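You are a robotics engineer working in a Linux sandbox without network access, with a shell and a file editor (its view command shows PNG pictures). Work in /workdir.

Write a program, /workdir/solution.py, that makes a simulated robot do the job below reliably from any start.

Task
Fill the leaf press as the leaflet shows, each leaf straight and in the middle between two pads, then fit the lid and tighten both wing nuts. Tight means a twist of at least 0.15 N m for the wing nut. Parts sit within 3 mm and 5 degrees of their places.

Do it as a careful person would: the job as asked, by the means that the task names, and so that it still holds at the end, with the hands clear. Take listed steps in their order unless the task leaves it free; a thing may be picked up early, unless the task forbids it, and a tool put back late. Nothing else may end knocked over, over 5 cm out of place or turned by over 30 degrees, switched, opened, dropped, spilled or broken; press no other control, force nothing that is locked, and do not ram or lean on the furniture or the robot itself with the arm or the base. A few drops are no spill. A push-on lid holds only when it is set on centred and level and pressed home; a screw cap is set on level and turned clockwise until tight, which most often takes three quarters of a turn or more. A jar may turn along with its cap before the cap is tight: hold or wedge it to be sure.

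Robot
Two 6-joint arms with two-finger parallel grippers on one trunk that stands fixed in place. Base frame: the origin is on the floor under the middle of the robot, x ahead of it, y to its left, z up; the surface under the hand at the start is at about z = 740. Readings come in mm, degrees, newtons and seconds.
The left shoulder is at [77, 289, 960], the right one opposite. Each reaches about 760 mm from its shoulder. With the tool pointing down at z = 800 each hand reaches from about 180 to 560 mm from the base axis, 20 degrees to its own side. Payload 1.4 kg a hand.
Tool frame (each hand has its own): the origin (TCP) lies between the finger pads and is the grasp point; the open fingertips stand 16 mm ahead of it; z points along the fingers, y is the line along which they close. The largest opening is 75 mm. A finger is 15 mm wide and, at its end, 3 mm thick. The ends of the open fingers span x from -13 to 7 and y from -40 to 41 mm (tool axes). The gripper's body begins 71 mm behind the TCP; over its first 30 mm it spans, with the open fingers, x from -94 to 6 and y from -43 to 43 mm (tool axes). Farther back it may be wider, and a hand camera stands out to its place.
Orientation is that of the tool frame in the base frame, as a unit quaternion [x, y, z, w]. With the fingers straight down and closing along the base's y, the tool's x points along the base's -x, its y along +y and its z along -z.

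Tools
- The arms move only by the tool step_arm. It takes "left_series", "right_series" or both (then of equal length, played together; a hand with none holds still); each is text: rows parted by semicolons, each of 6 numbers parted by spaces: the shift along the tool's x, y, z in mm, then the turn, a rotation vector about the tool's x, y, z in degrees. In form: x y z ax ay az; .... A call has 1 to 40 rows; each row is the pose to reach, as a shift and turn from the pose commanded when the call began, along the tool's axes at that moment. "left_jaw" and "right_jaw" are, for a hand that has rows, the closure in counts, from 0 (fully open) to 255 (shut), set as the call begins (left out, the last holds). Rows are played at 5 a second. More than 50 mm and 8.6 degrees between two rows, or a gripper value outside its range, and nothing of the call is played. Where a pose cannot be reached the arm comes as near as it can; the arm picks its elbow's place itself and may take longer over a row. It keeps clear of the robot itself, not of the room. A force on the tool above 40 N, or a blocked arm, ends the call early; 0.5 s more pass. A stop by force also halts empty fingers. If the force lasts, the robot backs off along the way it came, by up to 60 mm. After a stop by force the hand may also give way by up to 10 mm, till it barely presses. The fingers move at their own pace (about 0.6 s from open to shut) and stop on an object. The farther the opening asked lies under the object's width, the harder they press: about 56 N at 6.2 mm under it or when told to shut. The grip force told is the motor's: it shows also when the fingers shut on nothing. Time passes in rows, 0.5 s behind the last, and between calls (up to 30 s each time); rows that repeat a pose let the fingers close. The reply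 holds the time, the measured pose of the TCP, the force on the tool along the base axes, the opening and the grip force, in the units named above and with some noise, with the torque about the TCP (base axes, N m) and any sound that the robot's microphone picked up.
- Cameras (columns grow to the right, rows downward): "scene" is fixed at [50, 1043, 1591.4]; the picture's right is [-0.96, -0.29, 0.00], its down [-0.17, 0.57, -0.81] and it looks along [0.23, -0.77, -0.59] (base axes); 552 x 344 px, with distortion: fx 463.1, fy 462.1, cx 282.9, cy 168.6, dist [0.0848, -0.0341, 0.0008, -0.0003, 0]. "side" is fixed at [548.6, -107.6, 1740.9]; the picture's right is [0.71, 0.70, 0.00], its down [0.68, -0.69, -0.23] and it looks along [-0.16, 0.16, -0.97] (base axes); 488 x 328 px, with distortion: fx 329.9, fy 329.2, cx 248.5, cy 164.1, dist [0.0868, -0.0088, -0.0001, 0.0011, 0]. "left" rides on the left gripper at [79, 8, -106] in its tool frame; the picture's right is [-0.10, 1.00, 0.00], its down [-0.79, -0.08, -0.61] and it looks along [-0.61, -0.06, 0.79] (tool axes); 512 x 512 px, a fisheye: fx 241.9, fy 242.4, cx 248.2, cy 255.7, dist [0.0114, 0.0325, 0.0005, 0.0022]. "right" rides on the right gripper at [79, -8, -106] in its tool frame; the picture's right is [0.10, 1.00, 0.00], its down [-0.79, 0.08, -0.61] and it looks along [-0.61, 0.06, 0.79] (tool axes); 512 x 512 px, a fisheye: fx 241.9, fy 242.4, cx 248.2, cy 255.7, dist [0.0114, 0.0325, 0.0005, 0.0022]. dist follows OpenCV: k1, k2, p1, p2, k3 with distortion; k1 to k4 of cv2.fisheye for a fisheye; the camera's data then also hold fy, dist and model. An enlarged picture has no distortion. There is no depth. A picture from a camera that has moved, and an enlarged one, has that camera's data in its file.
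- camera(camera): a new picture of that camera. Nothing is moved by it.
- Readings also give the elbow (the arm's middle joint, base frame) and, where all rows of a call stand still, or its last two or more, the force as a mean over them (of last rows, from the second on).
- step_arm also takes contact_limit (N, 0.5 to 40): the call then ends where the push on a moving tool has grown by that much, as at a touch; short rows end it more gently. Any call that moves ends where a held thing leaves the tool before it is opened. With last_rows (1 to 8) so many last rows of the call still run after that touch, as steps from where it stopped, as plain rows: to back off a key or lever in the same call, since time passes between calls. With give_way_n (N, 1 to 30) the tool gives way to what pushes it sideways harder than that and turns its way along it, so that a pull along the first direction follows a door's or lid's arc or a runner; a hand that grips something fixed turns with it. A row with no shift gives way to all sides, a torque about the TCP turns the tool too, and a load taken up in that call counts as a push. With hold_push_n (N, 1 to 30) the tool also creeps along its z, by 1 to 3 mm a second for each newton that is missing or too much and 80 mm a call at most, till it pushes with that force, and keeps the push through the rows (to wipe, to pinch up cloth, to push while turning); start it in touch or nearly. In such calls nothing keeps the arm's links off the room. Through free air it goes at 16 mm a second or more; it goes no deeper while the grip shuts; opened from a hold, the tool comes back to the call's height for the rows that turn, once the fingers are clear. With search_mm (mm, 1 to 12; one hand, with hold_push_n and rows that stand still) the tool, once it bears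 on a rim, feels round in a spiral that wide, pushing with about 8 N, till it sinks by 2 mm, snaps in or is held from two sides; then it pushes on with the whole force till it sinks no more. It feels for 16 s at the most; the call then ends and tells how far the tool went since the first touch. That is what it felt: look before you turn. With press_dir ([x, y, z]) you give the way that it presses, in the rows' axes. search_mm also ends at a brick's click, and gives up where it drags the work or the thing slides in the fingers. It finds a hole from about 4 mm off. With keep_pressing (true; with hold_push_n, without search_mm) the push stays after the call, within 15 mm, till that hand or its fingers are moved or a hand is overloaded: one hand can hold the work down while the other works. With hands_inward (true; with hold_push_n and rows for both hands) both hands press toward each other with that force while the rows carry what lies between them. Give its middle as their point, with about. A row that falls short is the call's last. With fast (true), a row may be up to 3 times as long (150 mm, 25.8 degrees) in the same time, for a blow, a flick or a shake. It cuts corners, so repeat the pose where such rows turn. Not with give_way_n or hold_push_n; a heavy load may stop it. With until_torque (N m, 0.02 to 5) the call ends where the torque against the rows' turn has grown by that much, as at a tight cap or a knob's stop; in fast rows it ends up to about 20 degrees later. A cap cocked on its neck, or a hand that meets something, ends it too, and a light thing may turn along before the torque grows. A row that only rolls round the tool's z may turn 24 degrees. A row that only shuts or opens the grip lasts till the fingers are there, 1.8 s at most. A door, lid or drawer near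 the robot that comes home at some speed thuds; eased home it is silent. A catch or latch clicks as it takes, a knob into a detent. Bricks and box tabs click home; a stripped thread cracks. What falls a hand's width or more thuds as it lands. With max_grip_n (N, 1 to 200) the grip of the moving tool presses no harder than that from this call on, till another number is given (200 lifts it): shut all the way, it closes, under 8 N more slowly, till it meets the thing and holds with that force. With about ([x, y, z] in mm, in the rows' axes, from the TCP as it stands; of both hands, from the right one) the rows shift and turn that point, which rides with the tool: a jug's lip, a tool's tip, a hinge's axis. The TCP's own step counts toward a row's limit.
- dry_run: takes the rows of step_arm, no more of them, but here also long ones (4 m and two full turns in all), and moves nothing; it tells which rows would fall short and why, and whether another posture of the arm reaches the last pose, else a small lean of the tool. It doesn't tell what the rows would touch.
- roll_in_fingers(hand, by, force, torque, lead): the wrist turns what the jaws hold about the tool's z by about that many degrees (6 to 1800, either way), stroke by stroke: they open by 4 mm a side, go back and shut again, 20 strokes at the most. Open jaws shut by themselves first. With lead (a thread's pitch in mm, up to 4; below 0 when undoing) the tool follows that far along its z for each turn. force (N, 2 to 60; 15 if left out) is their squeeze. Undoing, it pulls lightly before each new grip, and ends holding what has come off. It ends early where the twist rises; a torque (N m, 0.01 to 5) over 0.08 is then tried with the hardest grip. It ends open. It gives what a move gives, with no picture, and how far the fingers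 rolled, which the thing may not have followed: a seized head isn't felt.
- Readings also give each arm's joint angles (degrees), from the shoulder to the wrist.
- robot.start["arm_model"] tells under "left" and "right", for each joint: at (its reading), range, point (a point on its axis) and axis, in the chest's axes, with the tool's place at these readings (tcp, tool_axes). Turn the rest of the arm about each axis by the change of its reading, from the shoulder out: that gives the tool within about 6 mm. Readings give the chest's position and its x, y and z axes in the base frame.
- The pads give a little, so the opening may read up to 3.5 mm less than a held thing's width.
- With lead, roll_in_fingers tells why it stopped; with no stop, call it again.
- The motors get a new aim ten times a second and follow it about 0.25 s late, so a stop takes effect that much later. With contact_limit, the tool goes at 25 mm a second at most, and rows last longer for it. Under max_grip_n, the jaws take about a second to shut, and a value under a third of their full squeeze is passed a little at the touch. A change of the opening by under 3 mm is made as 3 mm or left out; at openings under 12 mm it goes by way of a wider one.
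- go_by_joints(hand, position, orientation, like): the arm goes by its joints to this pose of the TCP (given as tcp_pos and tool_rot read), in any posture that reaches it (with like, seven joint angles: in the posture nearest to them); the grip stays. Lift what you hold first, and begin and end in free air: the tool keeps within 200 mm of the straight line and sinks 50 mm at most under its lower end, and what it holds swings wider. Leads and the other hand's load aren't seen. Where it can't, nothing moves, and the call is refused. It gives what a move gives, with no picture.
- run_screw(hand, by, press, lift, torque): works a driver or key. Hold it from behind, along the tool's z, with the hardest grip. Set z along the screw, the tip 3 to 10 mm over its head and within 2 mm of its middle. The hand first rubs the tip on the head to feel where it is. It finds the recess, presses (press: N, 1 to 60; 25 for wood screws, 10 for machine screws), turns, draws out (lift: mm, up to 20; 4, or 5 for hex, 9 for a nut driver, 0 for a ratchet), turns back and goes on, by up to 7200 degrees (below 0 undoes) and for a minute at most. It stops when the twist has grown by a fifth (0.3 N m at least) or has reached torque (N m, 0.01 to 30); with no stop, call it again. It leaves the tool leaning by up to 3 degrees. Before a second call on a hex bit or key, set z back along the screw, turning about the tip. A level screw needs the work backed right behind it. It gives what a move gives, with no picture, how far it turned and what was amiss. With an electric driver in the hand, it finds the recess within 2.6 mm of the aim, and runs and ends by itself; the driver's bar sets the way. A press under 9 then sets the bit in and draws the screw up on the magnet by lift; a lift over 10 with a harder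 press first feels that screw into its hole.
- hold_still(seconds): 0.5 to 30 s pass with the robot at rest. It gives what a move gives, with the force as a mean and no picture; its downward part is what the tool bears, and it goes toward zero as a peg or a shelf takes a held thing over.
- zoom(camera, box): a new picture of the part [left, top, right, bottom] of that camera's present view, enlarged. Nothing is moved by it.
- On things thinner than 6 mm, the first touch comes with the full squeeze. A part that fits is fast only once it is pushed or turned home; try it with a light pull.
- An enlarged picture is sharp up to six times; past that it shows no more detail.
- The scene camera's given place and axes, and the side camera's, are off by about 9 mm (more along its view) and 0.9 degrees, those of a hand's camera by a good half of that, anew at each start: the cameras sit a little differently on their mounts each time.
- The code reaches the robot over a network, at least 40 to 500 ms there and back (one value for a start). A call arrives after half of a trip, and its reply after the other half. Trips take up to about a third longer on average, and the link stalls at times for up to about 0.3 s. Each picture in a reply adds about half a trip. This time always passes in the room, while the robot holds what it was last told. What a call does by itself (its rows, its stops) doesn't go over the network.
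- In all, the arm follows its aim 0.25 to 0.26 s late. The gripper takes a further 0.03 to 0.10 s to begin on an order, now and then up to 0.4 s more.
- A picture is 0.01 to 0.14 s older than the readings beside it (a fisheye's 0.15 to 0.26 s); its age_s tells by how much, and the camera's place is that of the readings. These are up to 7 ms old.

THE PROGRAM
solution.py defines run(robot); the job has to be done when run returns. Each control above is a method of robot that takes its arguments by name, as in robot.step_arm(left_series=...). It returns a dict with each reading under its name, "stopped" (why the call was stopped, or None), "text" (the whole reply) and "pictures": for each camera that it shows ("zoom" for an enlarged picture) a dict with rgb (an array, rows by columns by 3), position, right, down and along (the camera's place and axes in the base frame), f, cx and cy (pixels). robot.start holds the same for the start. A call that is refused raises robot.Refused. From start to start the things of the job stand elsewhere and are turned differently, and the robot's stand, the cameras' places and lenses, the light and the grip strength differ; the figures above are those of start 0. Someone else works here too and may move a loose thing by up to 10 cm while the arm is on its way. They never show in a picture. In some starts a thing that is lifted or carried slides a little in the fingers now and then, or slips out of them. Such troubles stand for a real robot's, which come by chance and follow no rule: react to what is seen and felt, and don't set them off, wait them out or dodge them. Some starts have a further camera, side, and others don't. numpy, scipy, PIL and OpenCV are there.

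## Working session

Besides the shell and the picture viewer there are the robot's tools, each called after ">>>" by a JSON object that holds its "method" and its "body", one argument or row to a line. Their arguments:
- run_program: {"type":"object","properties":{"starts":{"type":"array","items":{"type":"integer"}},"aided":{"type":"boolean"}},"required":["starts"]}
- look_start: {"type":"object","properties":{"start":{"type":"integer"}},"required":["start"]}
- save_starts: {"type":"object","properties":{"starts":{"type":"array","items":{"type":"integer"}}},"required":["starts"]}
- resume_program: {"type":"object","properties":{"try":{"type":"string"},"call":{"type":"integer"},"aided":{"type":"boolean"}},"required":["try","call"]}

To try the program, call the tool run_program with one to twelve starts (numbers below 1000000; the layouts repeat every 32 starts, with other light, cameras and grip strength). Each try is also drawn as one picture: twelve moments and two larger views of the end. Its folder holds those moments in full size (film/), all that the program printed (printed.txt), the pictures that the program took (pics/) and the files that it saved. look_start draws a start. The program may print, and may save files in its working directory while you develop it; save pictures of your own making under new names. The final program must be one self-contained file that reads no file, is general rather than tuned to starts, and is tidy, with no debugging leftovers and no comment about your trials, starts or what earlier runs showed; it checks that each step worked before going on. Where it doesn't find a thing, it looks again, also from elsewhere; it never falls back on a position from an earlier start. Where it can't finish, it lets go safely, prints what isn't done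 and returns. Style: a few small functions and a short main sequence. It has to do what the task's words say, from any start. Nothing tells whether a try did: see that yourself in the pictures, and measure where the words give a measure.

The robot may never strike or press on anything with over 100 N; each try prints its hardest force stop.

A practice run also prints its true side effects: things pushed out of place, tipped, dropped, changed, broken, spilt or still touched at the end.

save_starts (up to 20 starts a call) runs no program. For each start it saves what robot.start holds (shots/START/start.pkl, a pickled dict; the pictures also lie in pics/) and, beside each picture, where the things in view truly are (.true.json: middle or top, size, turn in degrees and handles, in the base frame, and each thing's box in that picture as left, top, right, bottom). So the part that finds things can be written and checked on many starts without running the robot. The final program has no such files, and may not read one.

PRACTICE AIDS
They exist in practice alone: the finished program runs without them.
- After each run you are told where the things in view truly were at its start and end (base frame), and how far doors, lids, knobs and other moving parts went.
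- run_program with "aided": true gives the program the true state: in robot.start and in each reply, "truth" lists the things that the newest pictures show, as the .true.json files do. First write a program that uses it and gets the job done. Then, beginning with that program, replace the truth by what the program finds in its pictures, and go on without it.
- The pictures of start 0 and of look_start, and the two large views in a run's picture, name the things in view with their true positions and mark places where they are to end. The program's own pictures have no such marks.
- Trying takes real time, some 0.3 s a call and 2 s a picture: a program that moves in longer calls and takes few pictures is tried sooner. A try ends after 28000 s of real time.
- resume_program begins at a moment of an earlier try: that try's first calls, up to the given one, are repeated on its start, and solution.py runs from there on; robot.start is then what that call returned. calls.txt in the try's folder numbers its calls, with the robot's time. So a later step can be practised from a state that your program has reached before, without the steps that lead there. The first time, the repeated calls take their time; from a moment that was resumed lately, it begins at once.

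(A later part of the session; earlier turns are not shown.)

View /workdir/view/t.png

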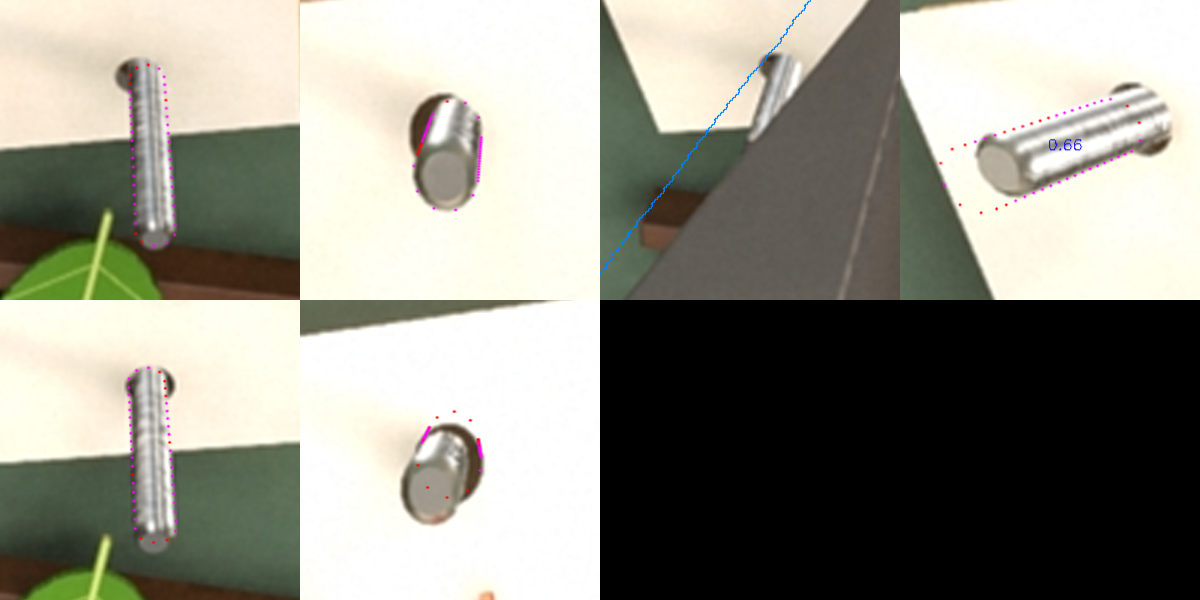

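```bash
cd /workdir; wc -l src/*.py dev/*; cat src/a_geometry.py src/b_shapes.py
```

```text
     96 src/a_geometry.py
    133 src/b_shapes.py
    323 src/c_vision.py
    375 src/d_arm.py
    184 src/e_cell.py
    260 src/f_layers.py
    292 src/g_nuts.py
     16 src/z_main.py
     24 dev/aid.py
     49 dev/aid2.py
     30 dev/base.py
     36 dev/cal1.py
     43 dev/cal2.py
     25 dev/cal3.py
     15 dev/cal4.py
     30 dev/cal5.py
     20 dev/cal6.py
     13 dev/col1.py
     14 dev/crop.py
     28 dev/exp1.py
     30 dev/exp10.py
     15 dev/exp11.py
     53 dev/exp2.py
     24 dev/exp3.py
     15 dev/exp4.py
     21 dev/exp5.py
     36 dev/exp6.py
     40 dev/exp7.py
     15 dev/exp8.py
     15 dev/exp9.py
     15 dev/fit0.py
     22 dev/fits.py
     20 dev/fr1.py
     17 dev/fr2.py
     23 dev/fr3.py
     37 dev/kin.py
     50 dev/leaf1.py
     77 dev/leaf_0.pkl
     84 dev/leaf_1.pkl
     83 dev/leaf_2.pkl
     87 dev/leaf_3.pkl
     76 dev/leaf_4.pkl
     91 dev/leaf_5.pkl
     16 dev/leaflet.py
     12 dev/lib.py
      2 dev/mk.sh
     21 dev/mont.py
     37 dev/nut1.py
    455 dev/obs_008_start0.pkl
    353 dev/obs_008_start1.pkl
     13 dev/reach.py
     27 dev/shapes1.py
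     37 dev/shapes2.py
      9 dev/show.py
      9 dev/summ.py
     11 dev/t_base.py
     16 dev/t_bolt.py
     14 dev/t_chart.py
     16 dev/t_fing.py
     12 dev/t_fing2.py
     11 dev/t_fing3.py
     23 dev/t_ink.py
     36 dev/t_plan.py
     12 dev/t_poses.py
     17 dev/tile.py
     46 dev/trace.py
     38 dev/vis.py
   4195 total
"""Fills a leaf press with pads and leaves, fits the lid and tightens both wing nuts.

Lengths are in mm and angles in degrees unless a name says otherwise. Poses are 4 x 4 matrices.
The arms' readings are only roughly true, so every grasp and every placing is measured with the
hand's camera, by fitting the known outline of the part to an enlarged picture.
"""
from itertools import product

import cv2
import numpy as np
from numpy.linalg import inv, norm
from scipy.spatial.transform import Rotation

TABLE = 740.0
UP = np.array([0.0, 0.0, 1.0])


class Trouble(Exception):
    """A step did not work out."""


# ---------------------------------------------------------------- geometry

def shift(x=0.0, y=0.0, z=0.0):
    T = np.eye(4)
    T[:3, 3] = x, y, z
    return T


def turn(x=0.0, y=0.0, z=0.0):
    """A turn given as a rotation vector."""
    T = np.eye(4)
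    T[:3, :3] = cv2.Rodrigues(np.radians([x, y, z]))[0]
    return T


def from_six(v):
    return shift(*v[:3]) @ turn(*v[3:])


def to_six(T):
    return np.r_[T[:3, 3], np.degrees(cv2.Rodrigues(T[:3, :3])[0][:, 0])]


def frame(origin, axes):
    T = shift(*origin)
    T[:3, :3] = Rotation.from_matrix(np.array(axes).T).as_matrix()
    return T


def carry(T, points):
    return np.asarray(points, float) @ T[:3, :3].T + T[:3, 3]


def level(x, y, z, yaw):
    return shift(x, y, z) @ turn(z=yaw)


def yaw_of(T):
    return np.degrees(np.arctan2(T[1, 0], T[0, 0]))


def tilt_of(T):
    return np.degrees(np.arccos(np.clip(T[2, 2], -1, 1)))


def wrap(angle, period=360):
    return (angle + period / 2) % period - period / 2


def apart(A, B):
    """Level distance between two poses."""
    return norm(A[:2, 3] - B[:2, 3])


def between(A, B, share):
    v = to_six(inv(A) @ B)
    return A @ from_six(v * share)


def box(x, y, low, high):
    return np.array([[i * x, j * y, z] for i in (-1, 1) for j in (-1, 1) for z in (low, high)], float)


def circle(x, radius, z, count=20):
    a = np.linspace(0, 2 * np.pi, count, endpoint=False)
    return np.c_[x + radius * np.cos(a), radius * np.sin(a), np.full(count, z)]


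def cylinder(x, radius, low, high):
    return np.r_[circle(x, radius, low), circle(x, radius, high)]


def rectangle(x, y, z):
    return np.array([[x, y, z], [-x, y, z], [-x, -y, z], [x, -y, z]], float)

# ---------------------------------------------------------------- what the parts look like

HALF_LENGTH, HALF_WIDTH = 80.0, 28.0
BOLT_X, BOLT_RADIUS, BOLT_TOP, HOLE_RADIUS = 66.0, 3.0, 56.0, 4.0
BOARD, PAD, LEAF, REST, FEET = 12.0, 4.5, 2.0, 12.0, 2.0
FULL = 2 * BOARD + 4 * PAD + 3 * LEAF
HUB_RADIUS, HUB_HEIGHT, WING_HALF = 7.5, 8.5, 1.4
WING = [(5.9, 2.2), (17.4, 7.8), (18.3, 9.2), (19.5, 17.2), (17.5, 20.1), (11.3, 20.1), (5.2, 8.1)]
NUT_ON_SIDE = 116.0
TIP = 16.0
BLADES = {
    "red": [0.9, 3.0, 4.3, 5.8, 8.2, 11.2, 13.2, 13.1, 12.2, 12.9, 15.9, 19.0,
            19.3, 16.8, 14.3, 14.4, 16.2, 17.0, 14.8, 11.0, 8.1, 6.7, 4.9, 0.8],
    "yellow": [1.3, 5.3, 8.2, 10.7, 12.8, 14.7, 16.1, 17.4, 18.4, 19.0, 19.5, 19.6,
               19.5, 19.2, 18.5, 17.6, 16.5, 15.1, 13.5, 11.7, 9.6, 7.3, 4.6, 0.7],
    "green": [1.3, 7.8, 11.1, 13.7, 15.6, 17.0, 18.1, 18.8, 19.2, 19.4, 19.3, 18.9,
              18.4, 17.7, 16.8, 15.8, 14.5, 13.1, 11.6, 9.9, 8.1, 6.1, 3.9, 0.6],
}
"""Half widths of each leaf from stem to tip, at the stations below."""
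STATIONS = np.linspace(-42, 50, 24)

INKS = {
    "wood": lambda r, g, b: r - 0.8 * g,
    "pad": lambda r, g, b: 0.6 * b,
    "red": lambda r, g, b: 0.6 * (r - g),
    "yellow": lambda r, g, b: 0.6 * (g - b),
    "green": lambda r, g, b: 0.6 * (g - b),
    "brass": lambda r, g, b: 120 * np.clip((r - b) / (np.maximum(r, g) + 20), 0.05, 0.62),
}
"""For each material, a mix of the colour channels that drops where its outline is left."""


def colour_mask(material, rgb):
    """Which pixels have the material's colour."""
    r, g, b = np.moveaxis(rgb, -1, 0)
    value = np.maximum(rgb.max(-1), 1)
    red, yellow = (r - g) / value, (g - b) / value
    if material == "table":
        return (red < -0.035) & (yellow > 0.03) & (yellow < 0.33)
    if material == "wood":
        return (red > 0.005) & (red < 0.33) & (yellow > 0.075) & (yellow < 0.4) & (value > 105)
    if material == "pad":
        return (abs(red) < 0.07) & (yellow < 0.1) & (red + yellow < 0.13) & (yellow > -0.12) & (value > 135)
    if material == "red":
        return (red > 0.36) & (yellow < 0.36 * red) & (value > 90)
    if material == "yellow":
        return (red > 0.0) & (red < 0.33) & (yellow > 0.36) & (value > 120)
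    if material == "green":
        return (red < -0.1) & (yellow > 0.34) & (value > 70)
    return (red > -0.08) & (red < 0.45) & (red + yellow > 0.36) & (yellow > 0.24) & (value > 20)


class Shape:
    """A part's outline in its own frame, whose origin is in the middle of its underside.

    solids are convex pieces that merge into one silhouette, loops are flat outlines, holes are
    rims with the material outside, and posts are bare steel that stands in front of the rest.
    """

    def __init__(self, material, solids=(), loops=(), holes=(), posts=()):
        self.material, self.solids, self.loops, self.holes, self.posts = material, solids, loops, holes, posts
        self.points = np.vstack([*solids, *loops, *posts])


def press_shape(height):
    """The bolts and the top one of the boards or pads, in a press that is filled to this height."""
    bolts = [cylinder(x, BOLT_RADIUS, height, BOLT_TOP) for x in (-BOLT_X, BOLT_X)]
    if BOARD < height < FULL - 1:
        return Shape("pad", loops=[rectangle(HALF_LENGTH, HALF_WIDTH, height)], posts=bolts)
    return Shape("wood", solids=[box(HALF_LENGTH, HALF_WIDTH, height - BOARD, height)], posts=bolts)


def rims(z):
    return [circle(x, HOLE_RADIUS, z) for x in (-BOLT_X, BOLT_X)]


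def leaf_shape(colour):
    edge = np.c_[np.r_[-50, STATIONS], np.r_[0.7, BLADES[colour]], np.full(len(STATIONS) + 1, LEAF)]
    return Shape(colour, loops=[np.r_[edge, edge[::-1] * [1, -1, 1]]])


def nut_shape(T=np.eye(4)):
    wing = np.array([[x, y, z] for x, z in WING for y in (-WING_HALF, WING_HALF)])
    pieces = cylinder(0, HUB_RADIUS, 0, HUB_HEIGHT), wing, wing * [-1, 1, 1]
    return Shape("brass", solids=[carry(T, piece) for piece in pieces])


def finger_outline(width, sign):
    """The end of one finger as the hand's camera sees it, in the tool frame."""
    edge = [(-17, 0, 0.5), (-5.5, 0, 15.8), (5, 0, 15.8), (6, 1.6, 16), (6, 3, 14.2), (6, 5, 2.5), (6, 7.3, -10)]
    return (np.array(edge) + [0, width / 2, 0]) * [1, sign, 1]


def finger_solid(width, sign):
    corners = [(-5.5, 0, 16), (6, 0, 16), (6, 3, 15), (-5.5, 3, 16),
               (6, 0, -71), (6, 34, -71), (-94, 0, -71), (-94, 12, -71)]
    return (np.array(corners) + [0, width / 2, 0]) * [1, sign, 1]


def fingertips(width):
    return box(5.75, width / 2 + 1.5, TIP, TIP)


def lowest(T, points):
    return carry(T, points)[:, 2].min()


PALM = box(50, 50, -160, -71) + [-44, 0, 0]
HULL = np.array([(x, y, z) for y in (-45, -15, 15, 45) for x, z in
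                 [(-60, -28), (-91, -46), (-94, -100), (-94, -150), (-94, -210), (-45, -71), (6, -71), (6, -150)]]
                + [(x, y, z) for y in (-18, 18) for x, z in [(45, -95), (89, -96), (104, -116)]], float)
"""Points on the gripper's body, wrist and camera, in the tool frame."""


class Kind:
    """One sort of flat part: how it looks, how it is held, and on which side to look for it first."""

    def __init__(self, name, shape, thickness, width, squeeze, depth, side):
        self.name, self.shape, self.thickness, self.side = name, shape, thickness, side
        self.width, self.squeeze, self.depth = width, squeeze, depth
        self.is_leaf = shape.material in BLADES
        self.corners = shape.loops[0] if self.is_leaf else rectangle(HALF_LENGTH, HALF_WIDTH, 0)


BASE = Kind("press base", press_shape(BOARD), BOARD, 56, squeeze=30, depth=-1, side=0)
LID = Kind("lid", Shape("wood", solids=[box(HALF_LENGTH, HALF_WIDTH, 0, BOARD)], holes=rims(BOARD)),
           BOARD, 56, squeeze=30, depth=-3, side=-1)
BLOTTER = Kind("pad", Shape("pad", loops=[rectangle(HALF_LENGTH, HALF_WIDTH, PAD)], holes=rims(PAD)),
               PAD, 56, squeeze=15, depth=3.5, side=1)
RED, YELLOW, GREEN = (Kind(colour + " leaf", leaf_shape(colour), LEAF, 40, squeeze=6, depth=3, side=-1)
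                      for colour in BLADES)
LAYERS = [BLOTTER, RED, BLOTTER, YELLOW, BLOTTER, GREEN, BLOTTER, LID]
NUT = nut_shape()
```

```bash
cd /workdir; cat src/c_vision.py
```

```text
# ---------------------------------------------------------------- pictures

class View:
    """A picture together with the best known pose of the camera that took it."""

    def __init__(self, picture, camera, blockers=()):
        self.lens, self.camera = picture, camera
        self.rgb = cv2.GaussianBlur(picture["rgb"].astype(np.float32), (0, 0), 0.7)
        self.size = np.array(self.rgb.shape[1::-1])
        self.blind = self.cover(blockers, grow=3)
        if picture.get("model") == "fisheye":
            self.blind |= cv2.dilate((self.rgb.max(-1) < 8).astype(np.uint8), np.ones((5, 5)))

    def pixels(self, points):
        X = carry(inv(self.camera), points)
        lens = self.lens
        if lens.get("model") == "fisheye":
            radius = np.hypot(X[..., 0], X[..., 1]) + 1e-9
            angle = np.minimum(np.arctan2(radius, X[..., 2]), 1.5)
            scale = angle * np.polyval([*lens["dist"][::-1], 1], angle ** 2) / radius
        else:
            scale = 1 / np.maximum(X[..., 2], 5)
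        return X[..., :2] * scale[..., None] * [lens["f"], lens.get("fy", lens["f"])] + [lens["cx"], lens["cy"]]

    def ground(self, uv, z):
        """The point at this height that a pixel of an enlarged picture shows."""
        ray = self.camera[:3, :3] @ np.r_[(uv - [self.lens["cx"], self.lens["cy"]]) / self.lens["f"], 1]
        return self.camera[:3, 3] + ray * (z - self.camera[2, 3]) / ray[2]

    def ring(self, points):
        """Those corners of a convex piece that make up its silhouette, in order."""
        X = carry(inv(self.camera), points)
        flat = X[:, :2] / np.maximum(X[:, 2:], 5)
        return cv2.convexHull(flat.astype(np.float32), returnPoints=False)[:, 0]

    def cover(self, pieces, grow=0):
        """The pixels that these convex pieces cover."""
        mask = np.zeros(self.rgb.shape[:2], np.uint8)
        for piece in pieces:
            outline = self.pixels(along_ring(piece[self.ring(piece)], 4)[0])
            cv2.fillPoly(mask, [np.round(np.clip(outline, -9999, 9999)).astype(np.int32)], 1)
        return cv2.dilate(mask, np.ones((2 * grow + 1, 2 * grow + 1))) if grow else mask

    def within(self, uv, margin=2):
        return np.all((uv >= margin) & (uv <= self.size - 1 - margin), axis=-1)

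    def sees(self, uv):
        return self.within(uv) & (sample(self.blind, uv, cv2.INTER_NEAREST) == 0)

    def mm_per_pixel(self, points):
        X = carry(inv(self.camera), points)
        return (norm(X, axis=-1) if self.lens.get("model") == "fisheye" else X[..., 2]) / self.lens["f"]


def sample(image, uv, mode=cv2.INTER_LINEAR):
    grid = np.atleast_3d(uv if uv.ndim == 3 else uv[None]).astype(np.float32)
    values = cv2.remap(image, grid, None, mode, borderMode=cv2.BORDER_REPLICATE)
    return values if uv.ndim == 3 else values[0]


def along_ring(corners, spacing, closed=True):
    """Evenly spaced points on a polygon, and its direction at each."""
    corners = np.r_[corners, corners[:1]] if closed else corners
    steps = np.diff(corners, axis=0)
    lengths = norm(steps, axis=1) + 1e-9
    ends = np.cumsum(lengths)
    count = max(12, int(ends[-1] / spacing))
    at = (np.arange(count) + 0.5) * ends[-1] / count
    side = np.searchsorted(ends, at)
    direction = steps[side] / lengths[side, None]
    return corners[side + 1] - direction * (ends[side] - at)[:, None], direction


def outline(view, shape, T):
    """Points on the shape's visible outline: place on the part, pixel, outward normal and kind."""
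    spacing = np.clip(norm(np.ptp(shape.points, axis=0)) / 70, 0.7, 2.5)
    posts = view.cover([carry(T, post) for post in shape.posts], grow=2)
    solids = view.cover([carry(T, solid) for solid in shape.solids])
    found = []
    for kind, pieces in (("solid", shape.solids), ("loop", shape.loops), ("hole", shape.holes), ("post", shape.posts)):
        for piece in pieces:
            corners = piece[view.ring(carry(T, piece))] if kind in ("solid", "post") else piece
            points, direction = along_ring(corners, spacing, closed=shape.material != "finger")
            uv = view.pixels(carry(T, points))
            tangent = view.pixels(carry(T, points + 0.1 * direction)) - uv
            area = cv2.contourArea(uv.astype(np.float32), oriented=True) * (-1 if kind == "hole" else 1)
            normal = np.sign(area) * tangent[:, ::-1] * [1, -1] / (norm(tangent, axis=1)[:, None] + 1e-9)
            keep = view.sees(uv)
            if kind != "post":
                keep &= sample(posts, uv, cv2.INTER_NEAREST) == 0
            if kind == "solid":
                keep &= sample(solids, uv + 2.5 * normal, cv2.INTER_NEAREST) == 0
            found.append((points[keep], uv[keep], normal[keep], np.full(keep.sum(), kind)))
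    return [np.concatenate(column) for column in zip(*found)]


def find_edges(view, ink, uv, normal, posts, reach):
    """How far along each normal the outline really lies, in pixels, and whether it shows at all.

    Without an ink any change of colour counts. Bare steel begins where the colour behind it first ends.
    """
    steps = np.arange(-np.ceil(reach) - 1.5, np.ceil(reach) + 1.6, 0.5)
    grid = uv[:, None] + steps[None, :, None] * normal[:, None]
    tint = sample(view.rgb, grid) @ np.array([[1.5, -1.5, 0], [0, 1, -1], [0.12, 0.12, 0.12]]).T
    if ink is None:
        drop = norm(tint[:, :-4] - tint[:, 4:], axis=2)
    else:
        profile = sample(ink, grid)
        change = np.minimum(norm(tint - tint[:, -1:], axis=2), 40)
        profile[posts] = np.maximum.accumulate(change[:, ::-1], axis=1)[posts, ::-1]
        drop = profile[:, :-4] - profile[:, 4:]
    steps = steps[2:-2]
    best = np.clip(np.argmax(drop * np.exp(-0.4 * (steps / reach) ** 2), axis=1), 1, len(steps) - 2)
    before, peak, after = (drop[np.arange(len(best)), best + i] for i in (-1, 0, 1))
    offset = steps[best] + np.clip(0.25 * (before - after) / np.minimum(before - 2 * peak + after, -1e-3), -0.5, 0.5)
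    return offset, (peak > 6) & (peak >= np.maximum(before, after) - 1)


class Fit:
    """A part's fitted pose, the share of its visible outline that matched, and that share by kind."""

    def __init__(self, pose, matched=(), kinds=(), firmness=None, roughness=1.0):
        self.pose, self.matched, self.kinds = pose, np.asarray(matched, bool), np.asarray(kinds)
        self.firmness, self.roughness = firmness, roughness
        self.score = self.matched.sum() / max(len(self.matched), 40)

    def share(self, kind):
        chosen = self.matched[self.kinds == kind] if len(self.kinds) else self.matched
        return chosen.sum() / max(len(chosen), 8)


def fit(view, shape, guess, spread, reach=6.0):
    """Moves the shape from the guess until its outline lies on the edges in the picture.

    spread tells how far the guess may be off, along and about the part's own axes.
    """
    ink = INKS[shape.material](*np.moveaxis(view.rgb, -1, 0)).astype(np.float32) if shape.material in INKS else None
    unshaded = np.minimum(ink, 35) if shape.material == "wood" else ink
    v, spread = np.zeros(6), np.asarray(spread, float)
    for search in np.r_[np.geomspace(max(reach, 1.0), 1.0, 6), 0.7, 0.7]:
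        points, uv, normal, kinds = outline(view, shape, guess @ from_six(v))
        if len(points) < 15:
            return Fit(guess)
        scale = view.mm_per_pixel(carry(guess @ from_six(v), points))
        pixel = np.median(scale)
        edges = unshaded if search > 1.5 else ink
        offset, shows = find_edges(view, edges, uv, normal, kinds == "post", max(search / pixel, 2))
        usable = shows & ((search < 3.6) | ~np.isin(kinds, ("post", "hole")))
        target = uv + offset[:, None] * normal

        def misfit(v):
            return ((view.pixels(carry(guess @ from_six(v), points)) - target) * normal).sum(1) * scale

        noise = max(search / 5, 0.4 * pixel)
        for _ in range(4):
            error = misfit(v)
            slope = np.array([misfit(v + 0.01 * unit) - error for unit in np.eye(6)]).T / 0.01
            weight = usable / (1 + (error / noise) ** 2) / (1.5 * noise) ** 2
            firmness = slope.T @ (slope * weight[:, None])
            v -= np.linalg.solve(firmness + np.diag(spread ** -2), slope.T @ (weight * error) + v / spread ** 2)
    error = np.where(shows, abs(misfit(v)), 9)
    return Fit(guess @ from_six(v), error < max(0.6, 1.1 * pixel), kinds, firmness, np.minimum(error, 1).mean())


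def best_fit(view, shape, guesses, spread, reach=6.0, enough=0.93):
    """The best of the fits from several guesses; a good one ends the search."""
    best = Fit(guesses[0])
    for guess in guesses:
        best = max(best, fit(view, shape, guess, spread, reach), key=lambda found: found.score)
        if best.score >= enough:
            break
    return best


def nearby(T, distance, angle, roll=0.0):
    """T and some poses round it."""
    places = [(0, 0), (1, 0), (-1, 0), (0, 1), (0, -1), (1, 1), (-1, -1), (1, -1), (-1, 1)]
    poses = [T] + [T @ level(x * distance, y * distance, 0, yaw) for x, y in places for yaw in (-angle, angle)]
    return poses + ([T @ shift(z=z) @ turn(x=x) for z in (0, -8) for x in (-roll, roll)] if roll else [])


# ---------------------------------------------------------------- the table from above

CELL = 2.0
AREA = np.stack(np.meshgrid(np.arange(110, 820, CELL), np.arange(-480, 620, CELL), indexing="ij"), axis=-1)


def from_above(view, height):
    """The picture as a map of the plane at this height over the table, and where that map is valid."""
    points = np.dstack([AREA, np.full(AREA.shape[:2], TABLE + height)])
    uv = view.pixels(points)
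    sight = points - view.camera[:3, 3]
    steep = -sight[..., 2] > 0.33 * norm(sight, axis=-1)
    return sample(view.rgb, uv), view.sees(uv) & steep


def stencil(corners, yaw, radius, grow=0):
    """A flat outline, turned by yaw, as a mask on the map's cells."""
    mask = np.zeros((2 * radius + 1, 2 * radius + 1), np.uint8)
    cells = carry(turn(z=yaw), corners)[:, 1::-1] / CELL + radius
    cv2.fillPoly(mask, [np.round(cells * 16).astype(np.int32)], 1, shift=4)
    return (cv2.dilate(mask, disc(grow / CELL)) if grow else mask).astype(np.float32)


def disc(radius):
    size = 2 * int(round(radius)) + 1
    return cv2.getStructuringElement(cv2.MORPH_ELLIPSE, (size, size))


def spot_flat(view, kind, height):
    """Rough poses of the flat parts of a kind that lie about this high over the table, best first."""
    rgb, valid = from_above(view, height + kind.thickness)
    own, table = colour_mask(kind.shape.material, rgb), colour_mask("table", rgb)
    inside = np.where(own, 1, np.where(table, -1, -0.3)).astype(np.float32) * valid
    outside = np.where(own, -1, np.where(table, 1, -0.1)).astype(np.float32) * valid
    radius = int((norm(kind.corners[:, :2], axis=1).max() + 20) / CELL)
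    best, best_yaw = np.full(own.shape, -1, np.float32), np.zeros(own.shape)
    for yaw in np.arange(0, 180, 6):
        body = stencil(kind.corners, yaw, radius)
        rim = stencil(kind.corners, yaw, radius, 16) - stencil(kind.corners, yaw, radius, 6)
        filled = cv2.filter2D(inside, -1, body / body.sum(), borderType=cv2.BORDER_CONSTANT)
        clear = cv2.filter2D(outside, -1, rim / rim.sum(), borderType=cv2.BORDER_CONSTANT)
        score = np.where((filled > 0.3) & (clear > (-0.2 if kind.is_leaf else 0.15)), 0.65 * filled + 0.35 * clear, -1)
        best_yaw[score > best] = yaw
        best = np.maximum(best, score)
    poses = []
    while len(poses) < 5 and best.max() > 0.35:
        cell = np.unravel_index(np.argmax(best), best.shape)
        poses.append(level(*AREA[cell], TABLE + height, best_yaw[cell]))
        best[covered(poses[-1], *abs(kind.corners[:, :2]).max(0) + 22)] = -1
    return poses


def spot_nuts(view, press):
    """Rough places of nuts that lie on the table."""
    view.blind |= view.cover([carry(press, box(HALF_LENGTH + 6, HALF_WIDTH, 0, BOLT_TOP + 22))], grow=2)
    rgb, valid = from_above(view, 7)
    table = colour_mask("table", rgb) | ~valid
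    brass = cv2.morphologyEx((colour_mask("brass", rgb) & valid).astype(np.uint8), cv2.MORPH_CLOSE, disc(2))
    count, labels, stats, _ = cv2.connectedComponentsWithStats(brass)
    places = []
    for label in range(1, count):
        if 60 < stats[label, cv2.CC_STAT_AREA] * CELL ** 2 < 900:
            middle = AREA[labels == label].mean(0)
            distance = norm(AREA - middle, axis=-1)
            if distance[labels == label].max() < 30 and table[(distance > 24) & (distance < 36)].mean() > 0.35:
                places.append(np.r_[middle, TABLE])
    return places


def fit_nut(view, place):
    """The nut that stands or lies near this place, which is on the surface that bears it."""
    uv = view.pixels(place + 8 * UP)
    brass = colour_mask("brass", view.rgb) & ~colour_mask("wood", view.rgb) & (view.blind == 0)
    rows, columns = np.nonzero(cv2.morphologyEx(brass.astype(np.uint8), cv2.MORPH_OPEN, disc(2)))
    for radius in (42, 26, 26):
        near = np.hypot(columns - uv[0], rows - uv[1]) * view.mm_per_pixel(place) < radius
        if near.sum() < 30:
            return Fit(shift(*place))
        uv = np.array([columns[near].mean(), rows[near].mean()])
    best = Fit(shift(*place))
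    for tilt, period in ((0, 180), (NUT_ON_SIDE, 360)):
        middle = carry(turn(x=tilt), [0, 0, 9])
        resting = shift(-middle[0], -middle[1], -lowest(turn(x=tilt), NUT.points)) @ turn(x=tilt)
        x, y, _ = view.ground(uv, place[2] + middle[2] + resting[2, 3])
        guesses = [level(x, y, place[2], yaw) for yaw in range(0, period, 20)]
        found = best_fit(view, nut_shape(resting), guesses, [6, 6, 3, 1, 1, 20], reach=4, enough=0.97)
        found.pose = found.pose @ resting
        best = max(best, found, key=lambda found: found.score)
    return best


def cells_of(points):
    index = np.round((np.asarray(points)[..., :2] - AREA[0, 0]) / CELL).astype(int)
    return tuple(np.moveaxis(np.clip(index, 0, np.array(AREA.shape[:2]) - 1), -1, 0))


def covered(T, half_length, half_width):
    """The map's cells under a level rectangle."""
    return (abs((AREA - T[:2, 3]) @ T[:2, :2]) < [half_length, half_width]).all(-1)


class Chart:
    """A map that tells where the table is bare, apart from the press."""

    def __init__(self):
        self.bare = np.zeros(AREA.shape[:2], bool)
        self.steepness = np.zeros(AREA.shape[:2])

    def update(self, view, press):
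        rgb, valid = from_above(view, 10)
        points = np.dstack([AREA, np.full(valid.shape, TABLE + 10)])
        sight = view.camera[:3, 3] - points
        steepness = sight[..., 2] / norm(sight, axis=-1)
        behind_press = sample(view.cover([carry(press, box(HALF_LENGTH + 6, HALF_WIDTH + 6, 0, BOLT_TOP + 6))], grow=2),
                              view.pixels(points), cv2.INTER_NEAREST) > 0
        steepness[behind_press] = 0.1
        fresh = valid & (steepness > np.minimum(self.steepness, 0.9))
        self.bare[fresh] = (colour_mask("table", rgb) | behind_press)[fresh]
        self.steepness[fresh] = steepness[fresh]

    def taken(self):
        return cv2.morphologyEx((~self.bare).astype(np.uint8), cv2.MORPH_OPEN, np.ones((2, 2)))

    def places(self, half_length, half_width, yaws, press=None):
        """Rows of x, y and yaw for a part of this size, with its distance to the nearest thing or table edge."""
        taken = self.taken() | (press is not None and covered(press, HALF_LENGTH, HALF_WIDTH))
        room = cv2.distanceTransform(1 - taken, cv2.DIST_L2, 5) * CELL
        body = np.array(list(product(np.linspace(-1, 1, 11) * half_length, np.linspace(-1, 1, 5) * half_width, [0])))
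        middles, rows = AREA[::5, ::5].reshape(-1, 2), []
        for yaw in yaws:
            least = room[cells_of(middles[:, None] + carry(turn(z=yaw), body)[:, :2])].min(1)
            rows.append(np.c_[middles, np.full(len(middles), yaw), least][least > 11])
        return np.vstack(rows)

    def heights(self, press=None):
        """How high the hand's body has to stay over each cell. What is large and at the back may rise steeply."""
        large = cv2.morphologyEx(self.taken(), cv2.MORPH_OPEN, disc(20))
        run = np.cumprod(large[::-1], axis=0)[::-1]
        heights = 18 * self.taken() + 1.6 * np.cumsum(run, axis=0) * CELL * (run.sum(0) * CELL < 300)
        if press is not None:
            heights[covered(press, HALF_LENGTH, HALF_WIDTH)] = BOLT_TOP + 12
        return TABLE + 3 + cv2.dilate(heights.astype(np.float32), disc(6))
```

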